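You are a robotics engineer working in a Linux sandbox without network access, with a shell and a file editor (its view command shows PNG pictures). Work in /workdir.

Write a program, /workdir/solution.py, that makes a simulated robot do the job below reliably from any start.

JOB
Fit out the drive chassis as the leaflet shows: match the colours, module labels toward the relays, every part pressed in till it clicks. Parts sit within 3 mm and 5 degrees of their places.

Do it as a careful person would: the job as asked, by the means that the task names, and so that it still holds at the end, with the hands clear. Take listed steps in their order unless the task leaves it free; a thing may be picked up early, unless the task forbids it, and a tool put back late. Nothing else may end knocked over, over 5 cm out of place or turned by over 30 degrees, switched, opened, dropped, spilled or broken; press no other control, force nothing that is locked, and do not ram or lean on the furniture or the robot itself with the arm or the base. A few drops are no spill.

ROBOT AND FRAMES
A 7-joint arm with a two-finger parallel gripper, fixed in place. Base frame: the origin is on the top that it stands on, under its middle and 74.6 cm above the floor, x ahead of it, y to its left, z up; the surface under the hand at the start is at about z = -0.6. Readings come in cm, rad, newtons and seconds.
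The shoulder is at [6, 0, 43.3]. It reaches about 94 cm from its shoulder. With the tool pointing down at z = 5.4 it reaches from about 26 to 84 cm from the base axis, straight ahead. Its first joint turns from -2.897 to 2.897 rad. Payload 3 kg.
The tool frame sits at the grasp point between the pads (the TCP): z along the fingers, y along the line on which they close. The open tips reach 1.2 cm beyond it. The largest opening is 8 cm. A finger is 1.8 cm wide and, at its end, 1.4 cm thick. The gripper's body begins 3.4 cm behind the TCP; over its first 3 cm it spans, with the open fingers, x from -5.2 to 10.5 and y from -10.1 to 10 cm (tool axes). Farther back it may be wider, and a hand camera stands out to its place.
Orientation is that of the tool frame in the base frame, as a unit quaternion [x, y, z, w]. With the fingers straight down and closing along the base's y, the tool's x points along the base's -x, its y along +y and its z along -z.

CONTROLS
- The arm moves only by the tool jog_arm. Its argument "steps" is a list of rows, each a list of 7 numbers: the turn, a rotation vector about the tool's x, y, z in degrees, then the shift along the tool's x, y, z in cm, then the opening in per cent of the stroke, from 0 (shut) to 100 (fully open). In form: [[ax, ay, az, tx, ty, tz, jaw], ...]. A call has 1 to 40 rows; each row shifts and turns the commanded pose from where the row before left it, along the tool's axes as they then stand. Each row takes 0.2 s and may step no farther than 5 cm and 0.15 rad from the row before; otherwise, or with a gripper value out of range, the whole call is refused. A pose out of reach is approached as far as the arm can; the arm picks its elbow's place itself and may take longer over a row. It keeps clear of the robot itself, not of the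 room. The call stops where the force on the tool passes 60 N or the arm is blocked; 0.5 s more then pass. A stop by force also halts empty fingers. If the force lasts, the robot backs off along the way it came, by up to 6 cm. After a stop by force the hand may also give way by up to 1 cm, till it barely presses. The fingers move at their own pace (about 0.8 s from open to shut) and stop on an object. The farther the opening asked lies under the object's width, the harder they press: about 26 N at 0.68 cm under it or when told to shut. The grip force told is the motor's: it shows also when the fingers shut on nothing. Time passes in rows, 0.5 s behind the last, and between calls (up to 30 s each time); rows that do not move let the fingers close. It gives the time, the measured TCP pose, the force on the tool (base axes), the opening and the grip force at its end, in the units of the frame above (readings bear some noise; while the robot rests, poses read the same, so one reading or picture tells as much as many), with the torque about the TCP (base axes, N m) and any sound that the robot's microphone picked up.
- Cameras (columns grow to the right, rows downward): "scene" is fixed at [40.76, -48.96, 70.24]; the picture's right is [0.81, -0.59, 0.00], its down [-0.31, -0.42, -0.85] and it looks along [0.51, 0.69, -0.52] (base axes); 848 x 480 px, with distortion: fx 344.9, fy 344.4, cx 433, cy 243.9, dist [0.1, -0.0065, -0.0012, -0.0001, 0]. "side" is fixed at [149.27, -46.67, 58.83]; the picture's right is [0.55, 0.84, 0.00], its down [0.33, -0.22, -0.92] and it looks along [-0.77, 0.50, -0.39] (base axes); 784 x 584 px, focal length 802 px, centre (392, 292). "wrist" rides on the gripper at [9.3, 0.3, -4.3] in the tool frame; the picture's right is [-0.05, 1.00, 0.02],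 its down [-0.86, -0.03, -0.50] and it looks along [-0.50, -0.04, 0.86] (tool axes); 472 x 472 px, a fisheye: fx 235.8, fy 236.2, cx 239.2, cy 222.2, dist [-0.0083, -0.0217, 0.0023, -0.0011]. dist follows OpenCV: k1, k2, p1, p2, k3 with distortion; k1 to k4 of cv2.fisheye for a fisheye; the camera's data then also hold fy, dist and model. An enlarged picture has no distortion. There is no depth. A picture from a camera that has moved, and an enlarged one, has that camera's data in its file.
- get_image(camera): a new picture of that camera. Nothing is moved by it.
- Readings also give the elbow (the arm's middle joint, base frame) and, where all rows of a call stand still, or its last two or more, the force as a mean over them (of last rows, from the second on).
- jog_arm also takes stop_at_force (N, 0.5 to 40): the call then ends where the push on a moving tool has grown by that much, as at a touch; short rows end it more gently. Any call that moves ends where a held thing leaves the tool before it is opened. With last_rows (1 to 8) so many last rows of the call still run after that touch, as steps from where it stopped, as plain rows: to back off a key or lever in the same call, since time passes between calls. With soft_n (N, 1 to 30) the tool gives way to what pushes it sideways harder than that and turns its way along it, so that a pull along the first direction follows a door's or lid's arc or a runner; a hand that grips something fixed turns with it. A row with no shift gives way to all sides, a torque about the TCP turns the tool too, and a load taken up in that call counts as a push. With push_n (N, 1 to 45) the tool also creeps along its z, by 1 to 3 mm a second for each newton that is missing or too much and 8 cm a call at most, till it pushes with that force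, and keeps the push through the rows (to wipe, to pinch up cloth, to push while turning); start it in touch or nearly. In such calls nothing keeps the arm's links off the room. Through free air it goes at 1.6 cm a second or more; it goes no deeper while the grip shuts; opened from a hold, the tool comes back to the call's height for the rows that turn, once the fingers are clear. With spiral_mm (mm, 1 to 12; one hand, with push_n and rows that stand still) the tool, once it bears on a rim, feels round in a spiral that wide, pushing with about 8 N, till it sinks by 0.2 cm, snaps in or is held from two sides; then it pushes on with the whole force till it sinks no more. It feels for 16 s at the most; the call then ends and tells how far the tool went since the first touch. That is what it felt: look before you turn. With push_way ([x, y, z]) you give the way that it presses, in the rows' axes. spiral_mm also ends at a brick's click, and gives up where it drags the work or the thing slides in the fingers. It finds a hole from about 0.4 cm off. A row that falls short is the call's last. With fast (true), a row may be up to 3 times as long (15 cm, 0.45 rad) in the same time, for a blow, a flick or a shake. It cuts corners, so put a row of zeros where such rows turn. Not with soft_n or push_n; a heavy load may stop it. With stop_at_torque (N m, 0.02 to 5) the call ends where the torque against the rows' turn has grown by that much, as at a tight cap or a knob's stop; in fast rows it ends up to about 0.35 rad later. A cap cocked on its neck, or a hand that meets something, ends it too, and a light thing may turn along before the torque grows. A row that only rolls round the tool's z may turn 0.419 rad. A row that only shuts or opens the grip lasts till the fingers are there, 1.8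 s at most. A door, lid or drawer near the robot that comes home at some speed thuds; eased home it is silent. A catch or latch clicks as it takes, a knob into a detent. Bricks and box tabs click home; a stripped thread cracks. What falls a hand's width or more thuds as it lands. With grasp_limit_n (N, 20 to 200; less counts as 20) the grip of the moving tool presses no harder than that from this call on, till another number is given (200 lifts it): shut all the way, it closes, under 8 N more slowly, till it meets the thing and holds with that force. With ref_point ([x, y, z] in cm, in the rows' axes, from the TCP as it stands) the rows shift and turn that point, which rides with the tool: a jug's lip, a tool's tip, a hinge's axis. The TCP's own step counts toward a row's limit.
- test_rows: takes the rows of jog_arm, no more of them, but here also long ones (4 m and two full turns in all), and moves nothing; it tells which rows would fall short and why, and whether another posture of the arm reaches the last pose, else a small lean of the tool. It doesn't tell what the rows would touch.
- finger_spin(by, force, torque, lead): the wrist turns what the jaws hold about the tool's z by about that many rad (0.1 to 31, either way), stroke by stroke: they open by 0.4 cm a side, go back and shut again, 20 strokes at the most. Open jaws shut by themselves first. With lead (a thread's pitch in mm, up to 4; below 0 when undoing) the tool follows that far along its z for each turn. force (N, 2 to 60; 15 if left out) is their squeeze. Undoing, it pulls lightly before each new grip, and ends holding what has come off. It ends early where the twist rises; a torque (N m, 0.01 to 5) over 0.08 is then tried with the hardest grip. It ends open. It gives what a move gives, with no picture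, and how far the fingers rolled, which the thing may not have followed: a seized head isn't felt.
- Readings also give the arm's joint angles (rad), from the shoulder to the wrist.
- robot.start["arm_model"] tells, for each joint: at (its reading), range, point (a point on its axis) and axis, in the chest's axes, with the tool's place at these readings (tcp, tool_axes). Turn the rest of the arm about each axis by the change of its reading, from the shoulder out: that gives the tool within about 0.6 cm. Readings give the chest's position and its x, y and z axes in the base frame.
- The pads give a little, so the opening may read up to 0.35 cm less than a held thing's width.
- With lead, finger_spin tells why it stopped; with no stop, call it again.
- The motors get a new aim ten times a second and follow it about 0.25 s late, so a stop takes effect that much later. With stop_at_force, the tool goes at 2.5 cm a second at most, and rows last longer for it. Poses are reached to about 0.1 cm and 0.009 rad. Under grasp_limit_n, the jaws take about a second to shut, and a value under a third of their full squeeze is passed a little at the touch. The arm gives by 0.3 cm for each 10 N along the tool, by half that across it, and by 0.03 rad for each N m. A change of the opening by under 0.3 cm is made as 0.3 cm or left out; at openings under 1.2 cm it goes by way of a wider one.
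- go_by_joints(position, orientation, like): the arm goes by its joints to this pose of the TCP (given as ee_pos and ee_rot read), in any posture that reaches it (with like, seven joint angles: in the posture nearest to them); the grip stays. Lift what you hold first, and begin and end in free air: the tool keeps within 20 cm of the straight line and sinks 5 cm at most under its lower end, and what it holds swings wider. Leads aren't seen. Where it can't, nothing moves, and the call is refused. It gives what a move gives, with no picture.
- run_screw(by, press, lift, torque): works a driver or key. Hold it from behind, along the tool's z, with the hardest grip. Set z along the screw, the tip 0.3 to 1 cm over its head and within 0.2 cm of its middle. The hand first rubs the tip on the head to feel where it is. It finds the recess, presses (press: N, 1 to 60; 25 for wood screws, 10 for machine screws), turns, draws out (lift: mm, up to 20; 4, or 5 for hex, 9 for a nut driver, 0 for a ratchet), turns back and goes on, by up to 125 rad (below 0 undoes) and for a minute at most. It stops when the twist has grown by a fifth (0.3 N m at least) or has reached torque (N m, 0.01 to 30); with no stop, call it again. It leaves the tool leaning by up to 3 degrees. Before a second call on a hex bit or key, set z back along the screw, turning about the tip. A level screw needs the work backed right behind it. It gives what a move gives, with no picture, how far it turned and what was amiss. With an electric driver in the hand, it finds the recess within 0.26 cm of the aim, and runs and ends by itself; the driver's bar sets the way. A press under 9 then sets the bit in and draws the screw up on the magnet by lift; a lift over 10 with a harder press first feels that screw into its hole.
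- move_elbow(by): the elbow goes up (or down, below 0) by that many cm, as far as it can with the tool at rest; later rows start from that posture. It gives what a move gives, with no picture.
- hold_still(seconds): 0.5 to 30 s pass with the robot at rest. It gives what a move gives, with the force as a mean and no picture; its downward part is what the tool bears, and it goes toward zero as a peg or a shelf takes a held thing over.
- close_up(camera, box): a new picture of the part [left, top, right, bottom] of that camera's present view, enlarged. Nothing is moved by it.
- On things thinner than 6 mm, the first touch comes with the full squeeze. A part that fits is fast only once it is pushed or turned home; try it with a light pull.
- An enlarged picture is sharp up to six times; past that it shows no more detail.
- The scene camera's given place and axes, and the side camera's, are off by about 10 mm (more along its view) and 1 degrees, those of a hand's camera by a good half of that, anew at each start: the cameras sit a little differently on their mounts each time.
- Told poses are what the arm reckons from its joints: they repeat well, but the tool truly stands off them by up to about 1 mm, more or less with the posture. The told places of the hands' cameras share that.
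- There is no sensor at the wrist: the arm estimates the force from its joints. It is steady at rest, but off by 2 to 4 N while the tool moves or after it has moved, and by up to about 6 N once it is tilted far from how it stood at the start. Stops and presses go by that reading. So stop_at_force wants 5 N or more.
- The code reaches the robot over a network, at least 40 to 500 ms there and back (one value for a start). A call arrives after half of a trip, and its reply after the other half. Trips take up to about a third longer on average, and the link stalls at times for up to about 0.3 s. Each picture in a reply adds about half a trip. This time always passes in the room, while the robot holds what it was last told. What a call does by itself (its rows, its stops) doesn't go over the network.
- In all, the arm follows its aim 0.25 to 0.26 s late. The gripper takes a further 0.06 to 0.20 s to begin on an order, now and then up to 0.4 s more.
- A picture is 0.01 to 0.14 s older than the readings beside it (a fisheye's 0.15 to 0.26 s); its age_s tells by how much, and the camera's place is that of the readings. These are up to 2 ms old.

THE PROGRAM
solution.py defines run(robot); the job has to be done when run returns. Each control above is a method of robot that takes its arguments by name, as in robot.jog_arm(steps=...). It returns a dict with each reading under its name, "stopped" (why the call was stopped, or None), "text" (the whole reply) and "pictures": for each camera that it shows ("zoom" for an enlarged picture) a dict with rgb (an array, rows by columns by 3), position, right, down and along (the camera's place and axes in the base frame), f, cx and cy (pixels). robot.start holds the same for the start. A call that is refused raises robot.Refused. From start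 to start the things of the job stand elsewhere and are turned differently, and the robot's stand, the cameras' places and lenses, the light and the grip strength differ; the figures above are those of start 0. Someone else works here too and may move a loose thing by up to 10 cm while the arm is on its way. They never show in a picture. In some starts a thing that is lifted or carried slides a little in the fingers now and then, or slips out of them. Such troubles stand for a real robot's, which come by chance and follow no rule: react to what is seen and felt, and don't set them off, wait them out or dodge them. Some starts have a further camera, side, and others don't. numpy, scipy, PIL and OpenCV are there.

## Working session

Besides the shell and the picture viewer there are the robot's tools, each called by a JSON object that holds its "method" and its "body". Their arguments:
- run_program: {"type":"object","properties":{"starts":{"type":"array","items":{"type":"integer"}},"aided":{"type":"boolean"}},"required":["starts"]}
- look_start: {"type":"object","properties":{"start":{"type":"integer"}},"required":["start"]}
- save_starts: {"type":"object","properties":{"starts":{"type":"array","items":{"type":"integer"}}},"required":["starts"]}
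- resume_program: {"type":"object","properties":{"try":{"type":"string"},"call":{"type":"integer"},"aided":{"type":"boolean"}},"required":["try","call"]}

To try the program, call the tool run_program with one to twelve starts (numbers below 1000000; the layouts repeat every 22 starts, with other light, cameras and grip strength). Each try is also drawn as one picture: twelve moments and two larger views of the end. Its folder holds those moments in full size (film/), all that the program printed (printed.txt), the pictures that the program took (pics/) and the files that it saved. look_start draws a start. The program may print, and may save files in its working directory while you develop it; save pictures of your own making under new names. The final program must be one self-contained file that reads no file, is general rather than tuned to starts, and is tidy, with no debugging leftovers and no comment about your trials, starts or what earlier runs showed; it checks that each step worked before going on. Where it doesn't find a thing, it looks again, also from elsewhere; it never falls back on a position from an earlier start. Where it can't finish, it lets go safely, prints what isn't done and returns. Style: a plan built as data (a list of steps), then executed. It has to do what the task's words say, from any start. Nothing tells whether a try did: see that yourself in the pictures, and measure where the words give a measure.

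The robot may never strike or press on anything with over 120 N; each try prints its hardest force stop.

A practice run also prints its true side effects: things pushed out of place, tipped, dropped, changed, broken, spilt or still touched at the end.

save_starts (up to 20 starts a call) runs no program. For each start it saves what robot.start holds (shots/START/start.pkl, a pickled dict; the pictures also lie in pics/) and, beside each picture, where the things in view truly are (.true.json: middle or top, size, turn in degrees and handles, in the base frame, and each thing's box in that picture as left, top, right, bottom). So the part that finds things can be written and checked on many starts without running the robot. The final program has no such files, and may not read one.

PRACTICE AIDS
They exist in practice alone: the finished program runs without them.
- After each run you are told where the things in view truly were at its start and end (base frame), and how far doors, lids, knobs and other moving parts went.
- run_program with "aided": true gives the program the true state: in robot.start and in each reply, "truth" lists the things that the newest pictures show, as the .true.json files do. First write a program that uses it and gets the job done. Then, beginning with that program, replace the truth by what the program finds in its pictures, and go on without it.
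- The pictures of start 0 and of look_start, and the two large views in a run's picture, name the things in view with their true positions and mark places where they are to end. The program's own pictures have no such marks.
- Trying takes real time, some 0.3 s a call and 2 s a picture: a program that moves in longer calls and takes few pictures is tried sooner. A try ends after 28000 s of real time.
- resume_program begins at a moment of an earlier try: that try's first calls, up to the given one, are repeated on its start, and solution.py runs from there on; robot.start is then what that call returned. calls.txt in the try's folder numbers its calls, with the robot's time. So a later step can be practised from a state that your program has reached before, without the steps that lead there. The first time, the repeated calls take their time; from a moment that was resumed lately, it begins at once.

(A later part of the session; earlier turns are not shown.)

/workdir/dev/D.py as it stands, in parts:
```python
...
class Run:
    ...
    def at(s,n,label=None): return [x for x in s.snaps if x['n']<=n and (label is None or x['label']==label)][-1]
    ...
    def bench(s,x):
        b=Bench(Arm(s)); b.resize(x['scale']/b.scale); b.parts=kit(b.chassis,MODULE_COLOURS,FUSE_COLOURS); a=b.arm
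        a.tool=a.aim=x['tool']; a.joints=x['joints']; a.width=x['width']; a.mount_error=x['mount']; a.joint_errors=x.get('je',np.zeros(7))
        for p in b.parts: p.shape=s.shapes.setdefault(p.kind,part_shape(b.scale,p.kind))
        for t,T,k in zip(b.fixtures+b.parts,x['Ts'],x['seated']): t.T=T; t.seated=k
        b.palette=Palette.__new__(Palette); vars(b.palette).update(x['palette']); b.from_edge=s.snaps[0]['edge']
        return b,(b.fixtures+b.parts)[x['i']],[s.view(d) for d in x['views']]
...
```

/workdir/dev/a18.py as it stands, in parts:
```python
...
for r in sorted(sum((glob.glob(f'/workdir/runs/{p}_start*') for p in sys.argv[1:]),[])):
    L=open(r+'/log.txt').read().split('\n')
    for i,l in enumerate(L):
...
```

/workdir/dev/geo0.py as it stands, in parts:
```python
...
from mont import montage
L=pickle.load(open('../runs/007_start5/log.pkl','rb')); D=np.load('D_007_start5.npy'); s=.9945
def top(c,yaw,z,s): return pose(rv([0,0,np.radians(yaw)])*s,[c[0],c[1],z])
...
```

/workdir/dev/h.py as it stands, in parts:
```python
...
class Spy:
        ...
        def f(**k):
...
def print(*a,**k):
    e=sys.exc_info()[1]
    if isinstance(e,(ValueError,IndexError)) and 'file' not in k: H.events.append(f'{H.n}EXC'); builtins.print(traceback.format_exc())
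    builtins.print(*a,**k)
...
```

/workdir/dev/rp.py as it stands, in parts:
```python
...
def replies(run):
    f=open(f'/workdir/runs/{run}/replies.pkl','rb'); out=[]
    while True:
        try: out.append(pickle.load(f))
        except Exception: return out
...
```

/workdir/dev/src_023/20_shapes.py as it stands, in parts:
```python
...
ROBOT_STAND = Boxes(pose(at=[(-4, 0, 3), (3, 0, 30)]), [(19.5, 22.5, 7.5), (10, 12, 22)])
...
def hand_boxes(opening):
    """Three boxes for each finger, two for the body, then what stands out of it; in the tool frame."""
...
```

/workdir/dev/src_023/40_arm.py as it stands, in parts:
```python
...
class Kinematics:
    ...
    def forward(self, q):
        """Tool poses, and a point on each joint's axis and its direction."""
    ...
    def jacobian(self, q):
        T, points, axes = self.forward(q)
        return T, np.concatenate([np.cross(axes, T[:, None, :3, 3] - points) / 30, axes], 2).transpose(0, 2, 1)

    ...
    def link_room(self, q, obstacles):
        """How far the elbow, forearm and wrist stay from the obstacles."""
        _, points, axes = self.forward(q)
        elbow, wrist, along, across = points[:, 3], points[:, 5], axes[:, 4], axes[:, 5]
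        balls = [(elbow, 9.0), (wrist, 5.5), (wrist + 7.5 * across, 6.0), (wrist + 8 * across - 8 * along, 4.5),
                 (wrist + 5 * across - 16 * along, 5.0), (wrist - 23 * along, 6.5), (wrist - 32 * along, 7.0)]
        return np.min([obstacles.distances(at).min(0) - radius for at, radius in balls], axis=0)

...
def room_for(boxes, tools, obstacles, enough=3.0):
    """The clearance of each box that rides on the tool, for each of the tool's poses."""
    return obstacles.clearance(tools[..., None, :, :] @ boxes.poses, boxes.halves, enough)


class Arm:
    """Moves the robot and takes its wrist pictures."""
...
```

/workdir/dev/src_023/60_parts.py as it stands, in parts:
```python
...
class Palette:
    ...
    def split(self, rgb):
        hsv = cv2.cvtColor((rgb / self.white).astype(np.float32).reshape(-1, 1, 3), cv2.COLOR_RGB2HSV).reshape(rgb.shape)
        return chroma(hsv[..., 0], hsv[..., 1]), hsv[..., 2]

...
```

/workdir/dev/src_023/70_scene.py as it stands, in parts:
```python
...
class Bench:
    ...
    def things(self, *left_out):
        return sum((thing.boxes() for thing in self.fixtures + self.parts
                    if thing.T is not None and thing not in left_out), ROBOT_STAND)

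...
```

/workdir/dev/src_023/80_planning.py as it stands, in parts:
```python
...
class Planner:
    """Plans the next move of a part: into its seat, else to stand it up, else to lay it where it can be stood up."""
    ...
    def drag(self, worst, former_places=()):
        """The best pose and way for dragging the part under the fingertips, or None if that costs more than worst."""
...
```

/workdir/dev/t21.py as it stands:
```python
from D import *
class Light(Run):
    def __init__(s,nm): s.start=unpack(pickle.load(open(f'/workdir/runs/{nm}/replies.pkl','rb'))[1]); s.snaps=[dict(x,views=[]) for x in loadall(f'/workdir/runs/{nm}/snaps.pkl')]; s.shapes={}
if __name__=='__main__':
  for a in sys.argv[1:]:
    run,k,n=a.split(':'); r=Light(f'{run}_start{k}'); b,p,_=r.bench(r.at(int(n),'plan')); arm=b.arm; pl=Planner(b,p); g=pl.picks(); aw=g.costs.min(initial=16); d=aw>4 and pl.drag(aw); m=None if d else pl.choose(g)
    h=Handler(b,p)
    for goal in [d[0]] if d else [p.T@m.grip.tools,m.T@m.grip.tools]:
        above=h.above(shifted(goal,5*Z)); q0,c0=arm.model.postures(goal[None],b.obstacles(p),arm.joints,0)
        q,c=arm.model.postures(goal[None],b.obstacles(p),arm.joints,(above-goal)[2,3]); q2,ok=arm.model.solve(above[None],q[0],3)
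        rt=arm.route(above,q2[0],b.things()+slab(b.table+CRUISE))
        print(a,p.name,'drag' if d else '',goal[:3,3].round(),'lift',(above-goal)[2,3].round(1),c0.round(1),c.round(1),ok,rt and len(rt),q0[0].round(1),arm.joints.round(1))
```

```bash
cd /workdir/dev && export OMP_NUM_THREADS=1 OPENBLAS_NUM_THREADS=1; cat rp.py; cat > t26.py <<'E'
from D import *
r=Run('023_start188'); a=Arm(r)
print(a.model.low,a.model.high)
for n in list(range(200,213))+list(range(235,241))+[1440,1442,1452,1453,1454,1455,1456,1457,1458,1459]:
    nm,rep=r.R[n]
    if 'ee_pos' in rep:
        q=np.array(rep['joint angles']); print(n,nm[:3],np.array(rep['ee_pos']),q,rep['elbow'],np.linalg.svd(a.model.jacobian(q[None])[1][0],compute_uv=False)[-1].round(3),rep['moment'],rep['clock'])
print(r.R[209][1]['text'])
b,p,_=r.bench(r.at(205,'sight'))
for n in (208,209):
    q=np.array(r.R[n][1]['joint angles']); print(a.model.link_room(q[None],b.things()),a.model.link_room(q[None],ROBOT_STAND),room_for(hand_boxes(0),a.model.forward(q[None])[0],b.things(p)))
print(b.leaflet.T,ROBOT_STAND.poses[:,:3,3],ROBOT_STAND.halves)
E
python3 t26.py
```

```text
import pickle
def replies(run):
    f=open(f'/workdir/runs/{run}/replies.pkl','rb'); out=[]
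    while True:
        try: out.append(pickle.load(f))
        except Exception: return out
def loadall(p):
    f=open(p,'rb'); out=[]
    while True:
        try: out.append(pickle.load(f))
        except Exception: return out
import cv2
def unpack(r): return dict(r,pictures={k:dict(p,rgb=cv2.imdecode(p['rgb'],1)) for k,p in r['pictures'].items()})
class Replay:
    class Refused(Exception): pass
    def __init__(s,run): s.R=replies(run); s.start=unpack(s.R[0][1]); s.i=0
    def __getattr__(s,n):
        def f(**k):
            s.i+=1; m,r=s.R[s.i]; assert m==n,(s.i,m,n)
            if 'refused' in r: raise s.Refused(r['refused'])
            return unpack(r)
        return f
[-2.862 -1.728 -2.862  0.105 -2.862 -0.576 -3.648] [2.862 1.728 2.862 3.037 2.862 3.124 2.077]
200 go_ [18.   46.52 14.53] [ 1.251  0.482  0.044  2.192  0.089  0.808 -2.971] [12.5, 20.91, 67.5] 0.481 [-0.01, -0.03, 0.16] 278.4
201 go_ [18.06 46.54 11.13] [ 1.349  0.567 -0.049  2.168  0.168  0.754 -3.03 ] [11.6, 23.19, 65.49] 0.477 [0.03, -0.09, 0.06] 279.3
202 hol [18.05 46.53 11.16] [ 1.349  0.565 -0.049  2.169  0.168  0.752 -3.028] [11.6, 23.21, 65.61] 0.477 [0.03, -0.08, 0.07] 280.4
204 jog [18.09 46.67  5.03] [ 1.344  0.728 -0.038  2.101  0.188  0.661 -3.051] [12.4, 26.4, 61.4] 0.467 [0.02, -0.27, 0.16] 283.9
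206 jog [18.09 46.67  4.79] [ 1.342  0.733 -0.037  2.098  0.188  0.656 -3.051] [12.52, 26.49, 61.31] 0.466 [0.03, -0.19, 0.15] 284.9
207 jog [18.07 46.73  3.26] [ 1.332  0.775 -0.026  2.077  0.183  0.635 -3.047] [12.79, 27.19, 60.11] 0.464 [0.07, -0.14, 0.05] 289.0
208 jog [18.08 46.72  3.25] [ 1.33   0.775 -0.024  2.079  0.185  0.632 -3.051] [12.89, 27.1, 60.11] 0.464 [0.12, -0.08, 0.06] 289.8
209 jog [17.58 44.65  3.03] [ 1.321  0.766 -0.019  2.105  0.171  0.672 -3.053] [12.99, 27.01, 60.27] 0.468 [0.21, -0.11, 0.08] 291.1
210 jog [17.64 44.64  5.09] [ 1.316  0.712 -0.017  2.131  0.159  0.702 -3.044] [12.9, 25.99, 61.8] 0.472 [0.11, -0.14, 0.0] 292.9
211 jog [17.56 44.69 11.61] [ 1.325  0.543 -0.028  2.196  0.145  0.806 -3.026] [11.9, 22.6, 66.1] 0.482 [-0.11, 0.01, 0.0] 294.7
212 go_ [20.78 55.53 16.45] [ 1.307  0.525 -0.03   2.354 -0.169 -0.176 -3.011] [12.21, 22.12, 66.49] 0.225 [0.2, -0.16, 0.01] 296.9
235 jog [18.91 46.86  3.26] [ 1.279  0.782  0.019  2.058 -0.028  0.653  0.014] [13.89, 26.99, 59.9] 0.466 [0.01, -0.06, 0.19] 325.9
236 jog [18.91 46.87  3.25] [ 1.278  0.782  0.021  2.058 -0.028  0.653  0.01 ] [14.02, 27.01, 59.91] 0.466 [0.04, 0.06, 0.17] 326.7
237 jog [19.6  47.16  3.23] [ 1.267  0.791  0.019  2.039 -0.03   0.663 -0.002] [14.31, 27.01, 59.68] 0.463 [0.05, 0.02, 0.19] 327.9
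238 jog [20.38 47.5   3.22] [ 1.258  0.799  0.017  2.018 -0.031  0.677 -0.01 ] [14.59, 27.1, 59.39] 0.46 [0.01, -0.12, 0.29] 329.1
239 jog [21.22 47.79  3.21] [ 1.248  0.806  0.016  1.998 -0.035  0.688 -0.021] [14.92, 27.11, 59.21] 0.456 [0.15, 0.05, 0.11] 330.3
240 jog [21.96 48.11  3.24] [ 1.239  0.815  0.012  1.977 -0.037  0.698 -0.031] [15.19, 27.09, 59.01] 0.453 [0.24, 0.02, 0.16] 331.5
1440 jog [44.84 45.45  7.17] [ 0.806  0.787  0.051  1.943 -0.091  0.421 -2.81 ] [25.19, 20.61, 59.79] 0.451 [0.16, -0.05, 0.07] 2018.9
1442 jog [44.85 45.57  6.24] [ 0.826  0.812  0.035  1.929 -0.066  0.408 -2.826] [25.2, 21.2, 59.12] 0.455 [0.09, -0.02, 0.08] 2022.4
1452 jog [44.84 45.54  5.95] [ 0.824  0.819  0.035  1.934 -0.075  0.384 -2.819] [25.31, 21.21, 58.9] 0.45 [0.0, 0.02, 0.07] 2030.4
1453 jog [44.84 45.52  5.73] [ 0.824  0.822  0.035  1.934 -0.075  0.379 -2.817] [25.32, 21.31, 58.81] 0.45 [0.03, -0.04, 0.0] 2031.2
1454 jog [44.83 45.54  5.42] [ 0.819  0.829  0.038  1.927 -0.079  0.384 -2.817] [25.48, 21.29, 58.49] 0.451 [0.04, 0.01, 0.06] 2033.0
1455 jog [44.83 45.54  5.42] [ 0.819  0.831  0.04   1.925 -0.079  0.387 -2.815] [25.48, 21.29, 58.49] 0.451 [-0.02, 0.09, 0.08] 2033.8
1456 jog [44.88 45.58  5.56] [ 0.817  0.829  0.042  1.918 -0.084  0.403 -2.812] [25.49, 21.3, 58.59] 0.452 [-0.14, 0.0, 0.1] 2035.2
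1457 jog [44.9  45.61  5.67] [ 0.815  0.827  0.044  1.916 -0.087  0.408 -2.81 ] [25.48, 21.21, 58.58] 0.451 [0.01, -0.03, -0.12] 2037.1
1458 jog [45.11 45.89  8.5 ] [ 0.805  0.761  0.056  1.95  -0.093  0.426 -2.806] [24.9, 20.3, 60.51] 0.448 [0.11, -0.01, -0.06] 2038.9
1459 jog [45.02 45.83 12.5 ] [ 0.789  0.663  0.072  1.991 -0.098  0.483 -2.803] [23.89, 18.8, 63.09] 0.447 [0.01, -0.14, 0.01] 2040.3
clock: 291.1
ee_pos: [17.58, 44.65, 3.03]
ee_rot: [0.845, 0.495, -0.173, 0.103]
force: [-1.3, -2.2, 0.5]
moment: [0.21, -0.11, 0.08]
grip_width: 0.0
finger_force: 0.0
joint angles: [1.321, 0.766, -0.019, 2.105, 0.171, 0.672, -3.053]
elbow: [12.99, 27.01, 60.27]
joints allow a turn about the tool's z of: [5.585, -1.396]
chest position: [0.01, 0.01, 43.29]
chest axes: [[1.0, 0.0, 0.0], [0.0, 1.0, 0.0], [0.0, 0.0, 1.0]]
stops so far: 1, the hardest at 710 N
stopped in row 3: the force on the tool passed its limit at 710 N (the readings are from after the stop); the commanded pose is now the measured one
[5.707] [8.189] [[1.228 1.71  3.    2.357 2.83  3.    3.    3.    3.    3.    3.    2.782 3.   ]]
[5.216] [8.134] [[0.716 1.807 2.762 1.204 2.687 3.    1.387 2.516 2.662 3.    3.    2.08  3.   ]]
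[[-0.604 -0.797 -0.    25.153]
 [ 0.797 -0.604 -0.    32.497]
 [ 0.    -0.     1.    -0.353]
 [ 0.     0.     0.     1.   ]] [[-4.  0.  3.]
 [ 3.  0. 30.]] [[19.5 22.5  7.5]
 [10.  12.  22. ]]
```

```bash
cd /workdir/dev && export OMP_NUM_THREADS=1 OPENBLAS_NUM_THREADS=1; grep -H "passed its limit" ../runs/0*/log.txt | sed 's/  */ /g; s/..\/runs\///; s/_start/:/; s/\/log.txt//; s/(the readings.*//; s/the force on the tool passed its limit//' | cut -c1-150; n=$(grep "at 326" ../runs/016_start135/log.txt | head -1 | sed 's/\[\([0-9]*\)\].*/\1/'); W=150 ./lg 016_start135 $((n-14)) $((n+2)) '\. (hol|go_)'; cat a18.py; python3 a18.py 020 022 023 | cut -c1-140
```

```text
016:135:[822] . jog 1 [28.98 42.56 8.5 ] F [-3. 1. 0.] w 1.42 48 heard: snap stopped in row 1:  at 60 N 
016:135:[866] . jog 1 [25.47 46.54 8.48] F [-4. 2. -0.] w 1.42 47 heard: snap stopped in row 1:  at 60 N 
016:135:[1069] . jog 9 7 [ 8.89 43.46 1.78] F [-1. 1. 2.] w 0.0 36 stopped in row 4:  at 326 N 
016:135:[1431] . jog 1 [36.26 34.81 8.56] F [-4. -2. -2.] w 1.4 47 heard: snap stopped in row 1:  at 86 N 
016:146:[662] . jog 1 [57.72 32.37 9.39] F [ 0. -1. 2.] w 1.45 45 heard: snap stopped in row 1:  at 75 N 
016:146:[766] . jog 1 [62.5 34.98 9.35] F [-1. 2. -0.] w 1.45 45 heard: snap stopped in row 1:  at 60 N 
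016:151:[407] . jog 1 [57.11 29.9 4.57] F [0. 0. 5.] w 2.53 45 heard: snap stopped in row 1:  at 60 N 
017:135:[579] . jog 1 [32.63 38.7 8.5 ] F [-4. 2. -0.] w 1.44 22 heard: snap stopped in row 1:  at 60 N 
017:135:[656] . jog 1 [25.48 46.49 8.48] F [-4. 3. -2.] w 1.46 22 heard: snap stopped in row 1:  at 92 N 
017:143:[1065] . jog 1 [51.66 37.91 4.99] F [ 1. -1. 1.] w 1.94 31 heard: snap stopped in row 1:  at 60 N 
017:145:[252] . jog 1 [52.23 -0.16 5.62] F [ 2. 0. -0.] w 2.54 38 heard: snap stopped in row 1:  at 96 N 
017:145:[877] . jog 1 [61.31 1.75 4.52] F [ 0. -1. -0.] w 2.02 37 heard: snap stopped in row 1:  at 77 N 
017:148:[638] . jog 1 [45.11 33.53 8.66] F [-1. -2. 3.] w 1.5 21 heard: snap stopped in row 1:  at 72 N 
017:149:[1369] . jog 1 [32.65 41.23 4.81] F [0. 2. 2.] w 1.9 24 heard: snap stopped in row 1:  at 91 N 
017:149:[1412] . jog 1 [34.78 37.92 4.87] F [-2. 1. 3.] w 1.9 29 heard: snap stopped in row 1:  at 89 N 
018:143:[1021] . jog 1 [51.54 37.81 4.97] F [ 1. -1. 0.] w 1.94 37 heard: snap stopped in row 1:  at 60 N 
018:145:[259] . jog 1 [52.22 -0.22 5.58] F [-0. -1. 1.] w 2.54 38 heard: snap stopped in row 1:  at 62 N 
018:145:[1048] . jog 1 [56.78 11.65 3.53] F [-1. 0. -1.] w 1.08 38 heard: snap stopped in row 1:  at 75 N 
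018:149:[1077] . jog 1 [30.47 44.41 3.96] F [-0. -2. 4.] w 1.95 49 heard: snap stopped in row 1:  at 67 N 
018:149:[1115] . jog 1 [32.7 41.19 4.85] F [1. 3. 2.] w 1.9 28 heard: snap stopped in row 1:  at 91 N 
018:151:[365] . jog 3 18 [75.19 39.69 5.7 ] F [-1. -1. 4.] w 0.0 0 stopped in row 2:  at 60 N 
018:153:[854] . jog 1 [48.75 22.39 3.81] F [-2. 3. -0.] w 1.96 39 heard: snap stopped in row 1:  at 64 N 
018:153:[895] . jog 1 [52.66 22.53 4.63] F [-2. 1. 0.] w 1.88 39 heard: snap stopped in row 1:  at 88 N 
018:153:[993] . jog 1 [56.55 22.49 4.62] F [-5. 0. 0.] w 1.88 30 heard: snap stopped in row 1:  at 71 N 
018:155:[542] . jog 1 [56.86 16.83 8.85] F [-1. -1. 0.] w 1.45 24 heard: snap stopped in row 1:  at 64 N 
018:163:[1051] . jog 1 [36.26 54.48 3.66] F [-2. -1. 1.] w 1.04 40 heard: snap stopped in row 1:  at 61 N 
020:166:[939] . jog 1 [49.43 38.78 3.9 ] F [2. 0. 1.] w 2.03 21 heard: snap stopped in row 1:  at 74 N 
020:168:[755] . jog 1 [62.46 34.92 9.38] F [-2. -1. 2.] w 1.48 26 heard: snap stopped in row 1:  at 60 N 
020:170:[648] . jog 1 [45.13 33.51 8.63] F [-1. -0. 1.] w 1.48 22 heard: snap stopped in row 1:  at 60 N 
020:175:[793] . jog 1 [59.66 31.5 8.88] F [ 1. -0. 3.] w 1.42 35 heard: snap stopped in row 1:  at 77 N 
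022:177:[852] . jog 1 [52.1 19.23 8.86] F [0. 1. 1.] w 1.44 39 heard: snap stopped in row 1:  at 60 N 
022:177:[1098] . jog 1 [62.64 24.35 5.14] F [-2. -1. 4.] w 1.96 31 heard: snap stopped in row 1:  at 60 N 
022:178:[1203] . jog 1 [36.33 35.49 5.22] F [-2. 1. -1.] w 2.03 33 heard: snap stopped in row 1:  at 60 N 
023:182:[769] . jog 1 [43.01 33.47 9.41] F [ 1. -2. 0.] w 1.49 25 heard: snap stopped in row 1:  at 66 N 
023:187:[1818] . jog 1 18.0 [ 5.48 43.23 2.39] F [ 0. -0. -1.] w 0.0 0 stopped in row 1:  at 60 N 
023:188:[209] . jog 3 18.0 [17.58 44.65 3.03] F [-1. -2. 0.] w 0.0 0 stopped in row 3:  at 710 N 
023:191:[612] . jog 1 [59.18 11.12 9.79] F [ 0. 1. -1.] w 1.56 24 heard: snap stopped in row 1:  at 70 N 
[1055] truth plug-in relay (38.1, 46.4, 2.8) -49.0 1
[1055] . jog 1 [38.64 46.98 5.01] F [-4. 2. 17.] w 1.88 47 heard: snap
[1056] . jog 1 [38.64 46.99 5.01] F [-6. 1. 22.] w 1.88 47 
[1057] . jog 4 [38.63 47.01 5.01] F [-3. -0. 0.] w 1.88 47 
[1057] push True True peak 24.2 left 0.10
[1058] . jog 1 [38.55 47.05 4.9 ] F [-6. -0. -2.] w 2.48 0 
[1058] let go at [38.07 46.52 2.86] up[0. 0. 1.] in holder [-0.02 -0.08 0.1 ] click True
[1059] . jog 6 [38.59 46.99 6.9 ] F [-5. -1. -4.] w 2.48 0 
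[1060] . jog 4 [38.51 46.99 10.92] F [-4. -2. -4.] w 2.48 0 
[1061] CHECK relay K3 True 0.96
[1061] DRAG red fuse inf ('[ 9.13 43.29 1.5 ] up[-0.34 0. -0.94]', array([-2.95, -0.52, 0. ]))
[1062] . jog 1 [38.56 46.99 10.91] F [-4. -2. -4.] w 0.0 36 
[1066] sight 0.96 d[-0.34 0.16 -0.09] r[-0. -0. -5.5]
[1067] . jog 15 12 [ 9.13 43.33 3.48] F [-4. 0. -4.] w 0.0 37 
[1068] truth red flat fuse (9.0, 43.8, -0.4) -78.0 85
[1068] . jog 23 7 [ 9.13 43.3 1.57] F [-2. 1. -4.] w 0.0 36 stopped in row 19: touch
[1069] truth red flat fuse (8.4, 42.1, -0.3) -69.0 87
[1069] . jog 9 7 [ 8.89 43.46 1.78] F [-1. 1. 2.] w 0.0 36 stopped in row 4: the force on the tool passed its limit at 326 N (the readings are from af
[1070] truth red flat fuse (8.4, 42.0, -0.4) -73.0 85
[1070] . jog 6 [ 8.82 43.35 3.65] F [-3. 0. -6.] w 0.0 0 
[1071] . jog 6 [ 8.86 43.34 10.62] F [-3. 2. -3.] w 0.0 0 
import re,glob,numpy as np,sys
for r in sorted(sum((glob.glob(f'/workdir/runs/{p}_start*') for p in sys.argv[1:]),[])):
    L=open(r+'/log.txt').read().split('\n')
    for i,l in enumerate(L):
        m=re.match(r"\[(\d+)\] DRAG (\w+ ?\w*) (\S+) \('\[(.*?)\] up\[(.*?)\]', array\(\[(.*?)\]",l)
        if not m: continue
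        at=np.array(m[4].split(),float); way=np.array(m[6].split(','),float); up=np.array(m[5].split(),float)
        res=[];F=[];sb=''
        for k in L[i+1:]:
            if ' DRAG ' in k or ' PLAN ' in k: break
            if 'SETBACK' in k: sb+=k[-25:]
            mm=re.search(r'jog \d+ (18|30|25) \[.*?\] F \[(.*?)\]',k)
            if mm: F.append(np.array(mm[2].split(),float))
            if 'INSPECT' in k: res.append(k)
        if not res: continue
        mm=re.search(r'\] [\d.]+ \[(.*?)\] up',res[-1])
        end=np.array(mm[1].split(),float) if mm else at*np.nan
        print(r[-12:],m[1],m[2],m[3],'pitch',round(np.degrees(np.arcsin(up[0]))),'z',at[2].round(1),'way',np.linalg.norm(way).round(1),'miss',np.linalg.norm((at+way-end)[:2]).round(1),'Fz',np.median([f[2] for f in F]) if F else None,len(res),sb)
020_start164 166 orange module 4.5 pitch 0 z 3.6 way 4.5 miss 0.0 Fz None 1 
020_start164 495 orange plug 16.0 pitch 0 z 2.7 way 3.0 miss 0.0 Fz None 1 
020_start164 818 relay K2 5.1 pitch 0 z 3.2 way 4.5 miss 0.1 Fz None 1 
020_start165 779 relay K2 5.2 pitch 0 z 2.5 way 4.5 miss 0.1 Fz None 1 
020_start165 875 relay K3 5.0 pitch 0 z 2.5 way 3.0 miss 0.1 Fz None 1 
020_start165 1111 blue fuse inf pitch -20 z 1.6 way 4.5 miss 0.5 Fz None 1 
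020_start165 1138 blue fuse 16.0 pitch 20 z 1.5 way 4.5 miss 0.5 Fz None 1 
020_start166 204 relay K1 16.0 pitch -20 z 3.2 way 6.0 miss 3.6 Fz None 2  doesn't lie where it did
020_start166 272 relay K3 inf pitch 0 z 2.9 way 1.5 miss 0.0 Fz None 1 
020_start166 292 relay K3 inf pitch 0 z 2.9 way 9.0 miss 0.1 Fz None 1 
020_start166 945 relay K2 5.1 pitch 0 z 2.9 way 4.5 miss 0.2 Fz None 1 
020_start167 957 relay K2 5.4 pitch 0 z 2.6 way 4.5 miss 0.2 Fz None 1 
020_start167 1184 relay K3 5.5 pitch 0 z 2.6 way 3.0 miss 0.1 Fz None 1 
020_start168 239 orange module 5.0 pitch 0 z 3.6 way 3.0 miss 0.1 Fz None 1 
020_start168 761 relay K1 5.0 pitch 0 z 3.1 way 6.0 miss 0.1 Fz None 1 
020_start169 979 relay K3 5.0 pitch -20 z 3.6 way 7.5 miss 0.5 Fz None 1 
020_start170 654 teal plug 4.5 pitch 0 z 1.9 way 3.0 miss 0.8 Fz None 1 
020_start170 745 relay K1 4.9 pitch 0 z 2.4 way 4.5 miss 0.1 Fz None 1 
020_start170 921 red fuse 9.0 pitch 20 z 1.4 way 6.0 miss 0.4 Fz None 1 
020_start170 1044 blue fuse 16.0 pitch 0 z 1.3 way 6.0 miss 0.8 Fz None 1 
020_start171 506 white plug 8.4 pitch 0 z 2.5 way 3.0 miss 0.1 Fz None 1 
020_start172 1003 blue fuse 5.2 pitch 0 z 1.6 way 3.0 miss 0.1 Fz None 1 
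020_start173 235 white module inf pitch -40 z 8.0 way 9.0 miss 6.8 Fz None 1 
020_start173 290 white module 16.0 pitch -20 z 5.1 way 10.5 miss 1.9 Fz None 1 
020_start173 942 relay K2 6.9 pitch 0 z 3.0 way 7.5 miss 0.2 Fz None 1 
020_start174 815 relay K1 8.3 pitch -20 z 3.1 way 12.0 miss 10.2 Fz None 1 
020_start175 199 red fuse inf pitch -20 z 2.1 way 4.5 miss 0.4 Fz None 1 
020_start175 223 red fuse 16.0 pitch 20 z 2.0 way 4.5 miss 0.5 Fz None 1 
020_start175 1097 blue fuse 16.0 pitch -20 z 2.1 way 9.0 miss 0.5 Fz None 1 
022_start176 344 orange module 4.1 pitch 20 z 3.3 way 6.0 miss 5.5 Fz None 1 
022_start176 873 yellow plug 5.6 pitch 0 z 2.0 way 3.0 miss 0.2 Fz None 1 
022_start176 1034 teal plug 6.4 pitch 0 z 2.1 way 3.0 miss 0.2 Fz None 1 
022_start176 1621 blue fuse 5.8 pitch 0 z 1.5 way 4.5 miss 0.2 Fz None 1 
022_start178 916 teal plug 5.0 pitch 20 z 2.5 way 7.5 miss 0.5 Fz None 1 
022_start178 1326 red fuse 9.0 pitch 0 z 1.6 way 3.0 miss 0.3 Fz None 1 
022_start179 157 red fuse 16.0 pitch -20 z 1.5 way 4.5 miss 0.5 Fz None 1 
022_start179 217 relay K3 6.5 pitch -20 z 2.8 way 10.5 miss 0.8 Fz None 1 
022_start179 669 orange plug 5.8 pitch 0 z 1.8 way 4.5 miss 0.1 Fz None 1 
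022_start179 1061 relay K2 16.0 pitch 0 z 2.4 way 6.0 miss 0.1 Fz None 1 
022_start180 193 teal module 6.0 pitch 20 z 3.6 way 6.0 miss nan Fz None 54 ] SETBACK it wasn't found] SETBACK it wasn't found] SETBACK it w
022_start180 941 relay K1 6.0 pitch 0 z 2.3 way 4.5 miss 0.1 Fz None 1 
022_start180 2104 white plug 5.4 pitch 0 z 1.7 way 1.5 miss 0.1 Fz None 1 
022_start180 2517 relay K2 5.8 pitch 0 z 2.3 way 3.0 miss 0.0 Fz None 1 
022_start180 2828 blue fuse 11.0 pitch -20 z 1.4 way 6.0 miss 0.6 Fz None 1 
023_start182 566 orange plug 5.4 pitch 0 z 2.7 way 7.5 miss 0.1 Fz None 1 
023_start183 369 white plug 5.9 pitch 0 z 2.2 way 3.0 miss 0.5 Fz None 1 
023_start183 575 teal plug 6.3 pitch 0 z 2.2 way 3.0 miss 0.4 Fz None 1 
023_start183 696 relay K1 5.2 pitch 0 z 2.7 way 4.5 miss 0.1 Fz None 1 
023_start183 915 blue fuse 8.1 pitch 0 z 1.6 way 4.5 miss 0.2 Fz None 1 
023_start184 699 relay K2 7.0 pitch 20 z 3.1 way 7.5 miss 0.4 Fz None 1 
023_start184 844 red fuse 16.0 pitch -20 z 2.0 way 7.5 miss 0.5 Fz None 1 
023_start185 210 relay K1 inf pitch 0 z 2.6 way 1.5 miss 0.1 Fz None 1 
023_start185 241 relay K1 inf pitch 0 z 2.7 way 12.0 miss 0.1 Fz None 1 
023_start185 1077 blue fuse 16.0 pitch 0 z 1.4 way 7.5 miss 0.3 Fz None 1 
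023_start186 621 orange plug 16.0 pitch 0 z 2.6 way 3.0 miss 2.9 Fz None 1 
023_start186 651 orange plug 6.4 pitch 0 z 2.7 way 10.5 miss 10.0 Fz None 1 
023_start186 1029 relay K1 5.1 pitch 0 z 3.2 way 4.5 miss 0.5 Fz None 1 
023_start187 859 relay K2 5.5 pitch 0 z 2.4 way 4.5 miss 0.3 Fz None 1 
023_start187 973 relay K3 5.0 pitch 0 z 2.5 way 3.0 miss 0.1 Fz None 1 
023_start187 1182 blue fuse inf pitch -20 z 1.5 way 4.5 miss 0.6 Fz None 1 
023_start187 1216 blue fuse 16.0 pitch 20 z 1.5 way 4.5 miss 0.2 Fz None 1 
023_start187 1413 battery 5.1 pitch 0 z 4.0 way 10.5 miss 10.5 Fz None 1 419] SETBACK it has moved
023_start187 1438 battery 5.3 pitch 0 z 4.0 way 10.5 miss 8.3 Fz None 1 
023_start187 1471 battery 5.3 pitch 0 z 4.0 way 12.0 miss 12.0 Fz None 1 475] SETBACK it has moved
023_start187 1491 battery 16.0 pitch 0 z 4.0 way 12.0 miss 10.9 Fz None 1 
023_start187 1520 battery 5.2 pitch 0 z 3.9 way 12.0 miss 12.0 Fz None 1 526] SETBACK it has moved
023_start187 1544 battery 5.1 pitch 0 z 3.9 way 12.0 miss 12.0 Fz None 1 548] SETBACK it has moved
023_start187 1564 battery 5.1 pitch 0 z 4.0 way 12.0 miss 12.0 Fz None 1 568] SETBACK it has moved
023_start187 1584 battery 5.1 pitch 0 z 4.0 way 12.0 miss 12.0 Fz None 1 590] SETBACK it has moved
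023_start187 1632 battery 5.1 pitch 0 z 3.9 way 12.0 miss 12.0 Fz None 1 636] SETBACK it has moved
023_start187 1652 battery 5.1 pitch 0 z 4.0 way 12.0 miss 12.0 Fz None 1 658] SETBACK it has moved
023_start187 1676 battery 5.2 pitch 0 z 3.9 way 12.0 miss 12.0 Fz None 1 680] SETBACK it has moved
023_start187 1705 battery 5.2 pitch 0 z 3.9 way 7.5 miss 7.4 Fz None 3 
023_start187 1793 battery 16.0 pitch -20 z 2.2 way 3.0 miss 2.8 Fz None 1 798] SETBACK it has moved
023_start187 1809 battery 16.0 pitch -20 z 2.3 way 3.0 miss 2.3 Fz None 1 
023_start187 1830 battery 16.0 pitch -20 z 2.3 way 10.5 miss 5.0 Fz None 1 
023_start187 1880 battery 5.0 pitch 0 z 2.1 way 1.5 miss 1.0 Fz None 1 
023_start188 195 relay K1 16.0 pitch -20 z 3.1 way 6.0 miss 4.9 Fz None 1 
023_start188 227 relay K1 16.0 pitch 20 z 3.1 way 6.0 miss 0.6 Fz None 1 
023_start188 260 relay K3 inf pitch 0 z 2.9 way 1.5 miss 0.1 Fz None 1 
023_start188 288 relay K3 inf pitch 0 z 2.9 way 3.0 miss 0.3 Fz None 1 
023_start188 343 relay K3 11.0 pitch 0 z 2.9 way 7.5 miss 0.3 Fz None 1 
023_start188 1096 relay K2 5.0 pitch 0 z 3.0 way 4.5 miss 0.8 Fz None 1 
023_start189 2674 relay K3 5.5 pitch 0 z 2.5 way 4.5 miss 0.4 Fz None 1 
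023_start189 2991 red fuse 6.1 pitch 0 z 4.2 way 3.0 miss 1.6 Fz None 1 
023_start189 3138 red fuse 4.6 pitch 0 z 1.4 way 7.5 miss 0.2 Fz None 1 
023_start190 820 relay K1 5.0 pitch 0 z 3.2 way 6.0 miss 0.1 Fz None 1 
023_start190 1124 red fuse 4.6 pitch 0 z 2.0 way 3.0 miss 0.3 Fz None 1 
023_start191 786 relay K2 5.0 pitch -20 z 3.6 way 7.5 miss 0.4 Fz None 1 
023_start195 225 white module inf pitch -40 z 8.2 way 9.0 miss 7.5 Fz None 1 
023_start195 291 white module 16.0 pitch -20 z 5.2 way 12.0 miss 2.2 Fz None 1 
023_start195 875 relay K2 7.2 pitch 0 z 3.0 way 7.5 miss 4.9 Fz None 1 
023_start202 241 relay K2 6.2 pitch 0 z 2.4 way 4.5 miss 3.0 Fz None 1 
023_start202 1121 relay K1 5.6 pitch 0 z 2.4 way 3.0 miss 2.9 Fz None 1 
023_start202 1150 relay K1 6.0 pitch 0 z 2.4 way 10.5 miss 7.2 Fz None 2 
023_start202 1484 blue fuse 10.8 pitch -20 z 1.5 way 6.0 miss 0.8 Fz None 1 
```

```bash
cd /workdir/dev && export OMP_NUM_THREADS=1 OPENBLAS_NUM_THREADS=1; cat > t27.py <<'E'
from t21 import *
import glob,re
T0=Planner.touches
def flat(s):
    t,c=T0(s); k=t[:,2,2]<-0.999; return t[k],c[k]
seen=set()
for d in sorted(glob.glob('/workdir/runs/02[023]_start*')):
    r=None; k=int(d.split('start')[1])
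    for l in open(d+'/log.txt'):
        m=re.match(r"\[(\d+)\] DRAG (\w+ ?\w*) (\S+) \('\[(.*?)\] up\[(.*?)\]', array\(\[(.*?)\]",l)
        if not m or abs(float(m[5].split()[0]))<.1 or 'batt' in m[2]: continue
        r=r or Light(d.split('/')[-1])
        x=[x for x in r.snaps if x['n']==int(m[1]) and x['label']=='plan' and x['T'] is not None and np.linalg.norm(x['T'][:2,3]-np.array(m[4].split(),float)[:2])<4][-1]
        b,p,_=r.bench(x); pl=Planner(b,p); t,c=T0(pl); f=t[:,2,2]<-0.999
        Planner.touches=flat; dr=pl.drag(float(m[3])); dr2=dr or pl.drag(np.inf); Planner.touches=T0
        print(k,'L%d'%(k%22),m[1],p.kind,m[3],p.T[:3,3].round(),'flat: n',f.sum(),'cost %.1f'%c[f].min(initial=99),'pitched %.1f'%c[~f].min(initial=99),'was',np.array(m[6].split(','),float)[:2].round(1),'now',dr and dr[1][:2].round(1),'' if dr else dr2 and dr2[1][:2].round(1),flush=True)
E
python3 t27.py
```

```text
165 L11 1111 fuse inf [23. 40. -0.] flat: n 19 cost 99.0 pitched 1.7 was [ 3.9 -2.2] now None None
165 L11 1138 fuse 16.0 [27. 37. -0.] flat: n 39 cost 1.0 pitched 1.6 was [2.9 3.4] now [2.3 3.9] 
166 L12 204 relay 16.0 [18. 47.  1.] flat: n 30 cost 99.0 pitched 1.2 was [5.9 1. ] now None None
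169 L15 979 relay 5.0 [35. 27.  1.] flat: n 42 cost 2.2 pitched 1.1 was [-3.8  6.5] now None [-2.6  7. ]
170 L16 921 fuse 9.0 [16. 45. -0.] flat: n 40 cost 1.1 pitched 1.7 was [-5.9  1. ] now [-10.4   6. ] 
173 L19 235 module inf [81. 43.  3.] flat: n 120 cost 99.0 pitched 4.2 was [-4.5 -7.8] now None None
173 L19 266 module 16.0 [79. 40.  2.] flat: n 133 cost 99.0 pitched 5.5 was [-10.3   1.8] now None None
173 L19 290 module 16.0 [79. 40.  2.] flat: n 133 cost 99.0 pitched 5.5 was [-10.3   1.8] now None None
174 L20 815 relay 8.3 [36. 37.  1.] flat: n 48 cost 99.0 pitched 1.1 was [-7.7  9.2] now None None
175 L21 199 fuse inf [39. 41.  0.] flat: n 27 cost 99.0 pitched 1.8 was [ 0.8 -4.4] now None None
175 L21 223 fuse 16.0 [40. 37.  0.] flat: n 28 cost 99.0 pitched 1.8 was [4.2 1.5] now None None
175 L21 1097 fuse 16.0 [38. 44.  0.] flat: n 35 cost 99.0 pitched 1.5 was [-3.1  8.5] now None None
176 L0 344 module 4.1 [31.  7.  1.] flat: n 168 cost 1.1 pitched 1.4 was [5.9 1. ] now None [5.9 1. ]
178 L2 916 plug 5.0 [28. 74.  0.] flat: n 168 cost 1.8 pitched 1.1 was [ 6.5 -3.8] now [ 5.7 -4.8] 
179 L3 157 fuse 16.0 [ 9. 43. -0.] flat: n 12 cost 99.0 pitched 2.3 was [-4.4  0.8] now None None
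179 L3 217 relay 6.5 [13. 42.  0.] flat: n 4 cost 99.0 pitched 1.7 was [-10.3   1.8] now None None
180 L4 193 module 6.0 [39.  5.  1.] flat: n 68 cost 2.0 pitched 2.2 was [ 4.6 -3.9] now None [1.5 4.2]
180 L4 2828 fuse 11.0 [31. 40. -1.] flat: n 33 cost 2.8 pitched 1.6 was [-4.6  3.9] now [-6.  10.4] 
184 L8 699 relay 7.0 [45. 25.  1.] flat: n 28 cost 99.0 pitched 1.1 was [ 5.8 -4.8] now None None
184 L8 844 fuse 16.0 [46. 29.  0.] flat: n 34 cost 99.0 pitched 1.8 was [-1.3  7.4] now None None
187 L11 1182 fuse inf [23. 39. -0.] flat: n 19 cost 99.0 pitched 1.7 was [ 3.9 -2.2] now None None
187 L11 1216 fuse 16.0 [26. 37. -0.] flat: n 39 cost 1.1 pitched 1.8 was [2.9 3.4] now [2.9 3.4] 
188 L12 195 relay 16.0 [18. 47.  1.] flat: n 30 cost 99.0 pitched 1.1 was [5.9 1. ] now None None
188 L12 227 relay 16.0 [19. 47.  1.] flat: n 37 cost 99.0 pitched 1.2 was [5.6 2. ] now None None
191 L15 786 relay 5.0 [35. 27.  1.] flat: n 43 cost 2.5 pitched 1.2 was [-4.8  5.8] now None [-2.6  7. ]
195 L19 225 module inf [80. 43.  3.] flat: n 120 cost 99.0 pitched 4.2 was [-4.5 -7.8] now None None
195 L19 265 module 16.0 [80. 40.  2.] flat: n 151 cost 99.0 pitched 5.8 was [-9.  0.] now None None
195 L19 291 module 16.0 [80. 40.  2.] flat: n 151 cost 99.0 pitched 5.5 was [-11.8   2.1] now None None
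202 L4 1484 fuse 10.8 [31. 40. -0.] flat: n 31 cost 2.9 pitched 1.7 was [-4.6  3.9] now [-6.  10.4] 
```

```bash
cd /workdir/dev && export OMP_NUM_THREADS=1 OPENBLAS_NUM_THREADS=1; python3 - <<'E'
from rp import *
R=replies('023_start188'); print(R[1454][1]['text'],R[1454][1]['stopped'])
E
n=$(grep "CHECK teal plug" ../runs/023_start190/log.txt | head -1 | sed 's/\[\([0-9]*\)\].*/\1/'); W=120 ./lg 023_start190 $((n-10)) $n; cat > a21.py <<'E'
import re,glob,numpy as np,sys
# force after ease_off, and rise overshoot
for r in sorted(sum((glob.glob(f'/workdir/runs/{p}_start*') for p in sys.argv[1:]),[])):
    L=[l for l in open(r+'/log.txt') if 'truth' not in l]
    T={int(l.split()[0]):float(l.split()[1]) for l in open(r+'/calls.txt') if l[0].isdigit()}
    for i,l in enumerate(L):
        if '  push ' in l and 'let go' in L[i+2]:
            g=lambda l:[np.array(x.split(),float) for x in re.findall(r'\[(.*?)\]',l)[1:3]]
            n=int(l[1:l.index(']')]); e=g(L[i-1]); a=g(L[i+1]); b=g(L[i+3])
            dt=max(T[k]-T[k-1] for k in range(n-3,n))
            if e[1][2]<-4 or abs(b[0][2]-e[0][2]-1.95)>.25: print(r[-12:],n,'F',e[1][2],'up %.2f %.2f'%(a[0][2]-e[0][2],b[0][2]-e[0][2]),'dt %.1f'%dt)
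E
python3 a21.py 018 020 022 023
```

```text
clock: 2033.0
ee_pos: [44.83, 45.54, 5.42]
ee_rot: [0.956, 0.293, 0.002, 0.0]
force: [-2.4, -3.7, 3.3]
moment: [0.04, 0.01, 0.06]
grip_width: 1.96
finger_force: 27.9
joint angles: [0.819, 0.829, 0.038, 1.927, -0.079, 0.384, -2.817]
elbow: [25.48, 21.29, 58.49]
joints allow a turn about the tool's z of: [5.585, -1.396]
chest position: [0.01, 0.01, 43.29]
chest axes: [[1.0, 0.0, 0.0001], [0.0, 1.0, 0.0001], [-0.0001, -0.0001, 1.0]]
heard: snap
stops so far: 1, the hardest at 710 N None
[810] measure 0.92 d[0.02 0.01 0.01] r[-0. -0. -0.1] [62.52 34.94 10.39] up[-0. 0. 1.]
[811] refit teal module 0.99 d[0. 0. 0.] r[-0. -0. -0.]
[812] . jog 4 [62.5 35.05 11.04] F [-1. 0. 2.] w 1.48 25 
[813] . jog 2 [62.44 35.05 10.74] F [-0. -0. 2.] w 1.48 24 
[814] . jog 17 7 [62.44 35.03 9.42] F [-1. -0. -2.] w 1.48 25 heard: snap stopped in row 15: touch
[815] . jog 1 [62.46 35.05 9.42] F [-1. -1. 2.] w 1.48 24 
[816] . jog 1 [62.46 35.04 9.42] F [-0. -0. 1.] w 1.48 24 
[816] push True True peak 2.2 left 0.08
[817] . jog 1 [62.46 35.04 9.41] F [-0. -0. 1.] w 2.78 0 
[817] let go at [62.47 34.95 8.1 ] up[-0. 0. 1.] in holder [-0.02 0.02 0.08] click True
[818] . jog 6 [62.48 35.07 11.4 ] F [-1. 0. -0.] w 2.78 0 
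[819] . jog 3 [62.46 35.04 14.4 ] F [-0. 1. 0.] w 2.78 0 
[820] CHECK teal plug True 0.96
[820] DRAG relay K1 5.0 ('[31.44 46.68 3.15] up[ 0. 0. -1.]', array([-4.6 , 3.86, 0. ]))
023_start185 499 F 6.0 up -0.01 1.68 dt 0.8
023_start188 1222 F 7.0 up 0.00 1.69 dt 1.0
023_start188 1456 F -19.0 up 0.11 2.94 dt 1.8
```

```bash
cd /workdir/dev && W=150 ./lg 023_start187 1338 2283 '\. (go_|hol|jog)|refit|^batt' | sed 's/battery/B/; s/INSPECT/INS/' | awk 'NR<24 || NR>52' | head -90
```

```text
[1339] CHECK blue fuse True 0.96
[1339] PLAN B y+7/+7 o1.6 w1.62>seat:2 tcp[ 0.03 -0.02 1.48] to[47.9 47.03 2.41] 1708
[1344] sight 0.91 d[-0.02 -0.04 -0.06] r[ 0. 0. -0.1]
[1346] SETBACK it doesn't lie where it did
[1364] INS B [16.88 59.74 2.8 ] 0.09 None
[1413] INS B [20. 53.5 2.25] 0.97 [20.1 53.6 1.94] up[ 1. -0.02 -0. ]
[1413] DRAG B 5.1 ('[20.1 53.6 3.95] up[ 0. 0. -1.]', array([-9.09, -5.25, 0. ]))
[1417] sight 0.91 d[0.03 0.24 0.28] r[-0. -0. -0.1]
[1419] SETBACK it has moved
[1438] INS B [20.12 53.79 2.15] 0.88 [20.06 53.69 1.98] up[1. 0.02 0.05]
[1438] DRAG B 5.3 ('[20.06 53.69 3.99] up[ 0. 0. -1.]', array([-9.09, -5.25, 0. ]))
[1442] sight 0.9 d[0.03 0.07 0.1 ] r[ 0. -0. 0.8]
[1444] sight 0.91 d[0. 0.02 0.02] r[0. 0. 0.3]
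[1471] INS B [15.56 51.08 1.37] 0.89 [18.24 52.46 2.03] up[-0. 1. -0.07]
[1471] DRAG B 5.3 ('[18.24 52.46 4.04] up[ 0. 0. -1.]', array([-11.82, 2.08, 0. ]))
[1475] SETBACK it has moved
[1491] INS B [18.29 52.5 2.04] 0.86 [18.23 52.47 1.95] up[-0.01 -1. 0.04]
[1491] DRAG B 16.0 ('[18.23 52.47 3.96] up[ 0. 0. -1.]', array([-11.82, 2.08, 0. ]))
[1495] sight 0.95 d[ 0.02 -0. 0.03] r[-0. 0. -1.2]
[1497] sight 0.96 d[-0.03 -0.04 -0.12] r[-0. -0. -0.4]
[1520] INS B [16.28 52.65 1.83] 0.92 [17.13 52.52 1.91] up[ 0.01 1. -0.03]
[1520] DRAG B 5.2 ('[17.13 52.52 3.92] up[ 0. 0. -1.]', array([-6. , 10.39, 0. ]))
[1524] sight 0.93 d[ 0.04 -0.01 0.04] r[ 0. 0. -1.]
[1712] sight 0.93 d[-0.03 -0.04 0.11] r[-0. -0. 0.1]
[1738] INS B [12.68 49.91 1.34] 0.03 None
[1744] INS B [17.12 52.45 2.06] 0.04 None
[1793] INS B [ 5.5 43.5 0.35] 0.92 [ 5.32 43.54 0. ] up[ 1. -0.02 0.03]
[1793] DRAG B 16.0 ('[ 5.32 43.11 2.25] up[-0.34 0. -0.94]', array([-2.6, 1.5, 0. ]))
[1798] SETBACK it has moved
[1809] INS B [ 5.3 43.5 0. ] 0.87 [ 5.3 43.58 0.04] up[ 1. 0. -0.04]
[1809] DRAG B 16.0 ('[ 5.3 43.14 2.28] up[-0.34 0. -0.94]', array([-2.6, 1.5, 0. ]))
[1813] sight 0.92 d[-0.02 0.06 0.1 ] r[ 0. 0. -0.8]
[1815] sight 0.96 d[ 0. -0.02 -0.05] r[-0. -0. -0.3]
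[1830] INS B [ 5.3 43.61 0.16] 0.9 [ 4.92 43.94 0.01] up[ 0. 1. -0.04]
[1830] DRAG B 16.0 ('[ 4.92 43.51 2.26] up[-0.34 0. -0.94]', array([-9.09, 5.25, 0. ]))
[1834] sight 0.93 d[-0.03 0.06 0.09] r[ 0. 0. -1.]
[1836] sight 0.95 d[ 0.02 -0.03 -0.04] r[-0. -0. -0.3]
[1855] INS B [-0.87 47.22 0.1 ] 0.89 [ 0.55 46.99 0.05] up[1. 0.01 0.01]
[1855] DRAG B 5.1 None
[1855] PLAN B z+0/+0 o1.6 w3.18>lie:37 tcp[ 0.93 -0. 0.05] to[-7.5 56.5 0.06] 2149
[1860] sight 0.94 d[0.07 0.02 0.05] r[0. 0. 0.4]
[1862] sight 0.93 d[0.02 0.03 0.07] r[0. 0. 0.1]
[1872] measure 0.94 d[-0.07 0.06 0.07] r[ 0.2 0. -0.1] [-7.54 56.55 9.99] up[ 1. 0. -0.]
[1874] measure 0.93 d[-0.04 -0.03 0.02] r[ 0.1 0. -0.1] [-7.49 56.54 2.38] up[ 1. -0. -0.]
[1878] let go at [-7.56 56.5 0.1 ] up[ 1. -0. -0.] in holder [29.46 50.34 -2.38] click False
[1880] DRAG B 5.0 ('[-7.5 56.5 2.07] up[ 0. 0. -1.]', array([-1.3 , 0.75, 0. ]))
[1885] sight 0.88 d[ 0.18 -0.26 0.33] r[ 0. -0. -0.2]
[1887] sight 0.87 d[-0.09 -0.08 -0.21] r[ 0. -0. 0.3]
[1900] INS B [-8.4 56.82 0.2 ] 0.94 [-8.55 56.24 0.02] up[-0.01 1. 0.01]
[1900] DRAG B 5.0 None
[1900] PLAN B z+0/+0 o1.6 w3.18>lie:36 tcp[0. 0.89 0.05] to[-7.5 56.5 0.06] 2210
[1905] sight 0.93 d[ 0.03 -0.03 0.06] r[-0. -0. -0.4]
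[1907] sight 0.95 d[-0. -0.02 0.03] r[-0. -0. -0.2]
[1915] measure 0.93 d[ 0.06 -0.04 0.05] r[-0.2 -0. 0.1] [-7.4 56.43 10.49] up[-0. 1. 0.]
[1917] measure 0.92 d[-0.02 -0.04 -0.01] r[-0.1 -0. 0.1] [-7.35 56.47 2.55] up[-0. 1. -0.]
[1921] let go at [-7.43 56.53 0.06] up[-0. 1. -0.] in holder [29.44 50.21 -2.42] click False
[1923] DRAG B 4.9 None
[1923] PLAN B z+0/+0 o1.6 w3.18>lie:36 tcp[0. 0.89 0.05] to[-7.5 56.5 0.06] 2243
[1927] SETBACK it has moved
[1934] INS B [-7.56 55.95 -0.21] 0.94 [-7.47 55.82 0.07] up[0. 1. 0.02]
[1934] DRAG B 5.0 None
[1934] PLAN B z+1/+0 o1.6 w3.18>lie:36 tcp[0. 0.89 0.05] to[-7.5 56.5 0.06] 2255
[1940] sight 0.94 d[-0.01 0.06 0.03] r[ 0. -0. 1.1]
[1942] sight 0.93 d[ 0.01 -0.02 -0.04] r[0. 0. 0.3]
[1947] SETBACK stopped in row 8: the held thing left the tool; the commanded pose is now the measured one
[1949] let go at [-7.42 55.73 10.12] up[0. 1. 0.02] in holder [28.66 50.49 8. ] click False
[1957] INS B [-7.42 55.73 0.25] 0.88 [-5.28 55.71 0.09] up[ 1. 0. -0.03]
[1957] DRAG B 5.1 None
[1957] PLAN B z+1/+0 o1.6 w3.18>lie:36 tcp[ 0.93 -0. 0.05] to[-7.5 56.5 0.06] 2282
[1963] sight 0.91 d[ 0.07 -0.04 0.01] r[-0. 0. 1.8]
[1965] SETBACK it has moved
[1974] INS B [-5.19 55.66 0.11] 0.87 [-5.18 55.7 0.03] up[ 0.03 1. -0.01]
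[1974] DRAG B 5.0 None
[1974] PLAN B z-1/+0 o1.6 w3.18>lie:36 tcp[0. 0.89 0.05] to[-7.5 56.5 0.06] 2301
[1978] sight 0.9 d[-0.01 -0.04 0.02] r[-0. 0. 0.4]
[1980] sight 0.92 d[ 0. -0.01 0.02] r[-0. 0. -0.]
[1988] measure 0.96 d[-0.06 -0.05 0.02] r[ 0.1 0. -0.1] [-7.47 56.52 10.04] up[-0. 1. 0.]
[1990] measure 0.96 d[0.01 0.01 0.03] r[ 0.1 0. -0.1] [-7.49 56.56 2.55] up[-0. 1. 0.]
[1994] let go at [-7.48 56.61 0.01] up[-0. 1. 0.] in holder [29.53 50.23 -2.48] click False
[1996] DRAG B 4.9 None
[1996] PLAN B z+0/+0 o1.6 w3.18>lie:36 tcp[0. 0.89 0.05] to[-7.5 56.5 0.06] 2332
[2000] sight 0.9 d[0.02 0.04 0.17] r[-0. 0. -0.3]
[2002] sight 0.93 d[ 0.05 0.1 -0.21] r[0. 0. 0.5]
[2010] measure 0.94 d[-0.03 -0.04 -0. ] r[-0.1 -0. 0. ] [-7.47 56.5 10.11] up[ 0. 1. -0.]
[2012] measure 0.94 d[ 0. -0.02 0.01] r[-0.1 -0. 0. ] [-7.46 56.54 2.41] up[ 0. 1. -0.]
[2016] let go at [-7.46 56.53 0.04] up[ 0. 1. -0.] in holder [29.45 50.23 -2.45] click False
[2018] DRAG B 4.9 None
[2018] PLAN B z+0/+0 o1.6 w3.18>lie:36 tcp[0. 0.89 0.05] to[-7.5 56.5 0.06] 2362
[2022] sight 0.91 d[-0.06 -0.07 0.12] r[-0. 0. -0.4]
[2024] sight 0.93 d[ 0. 0.03 -0.08] r[-0. 0. 0.3]
```

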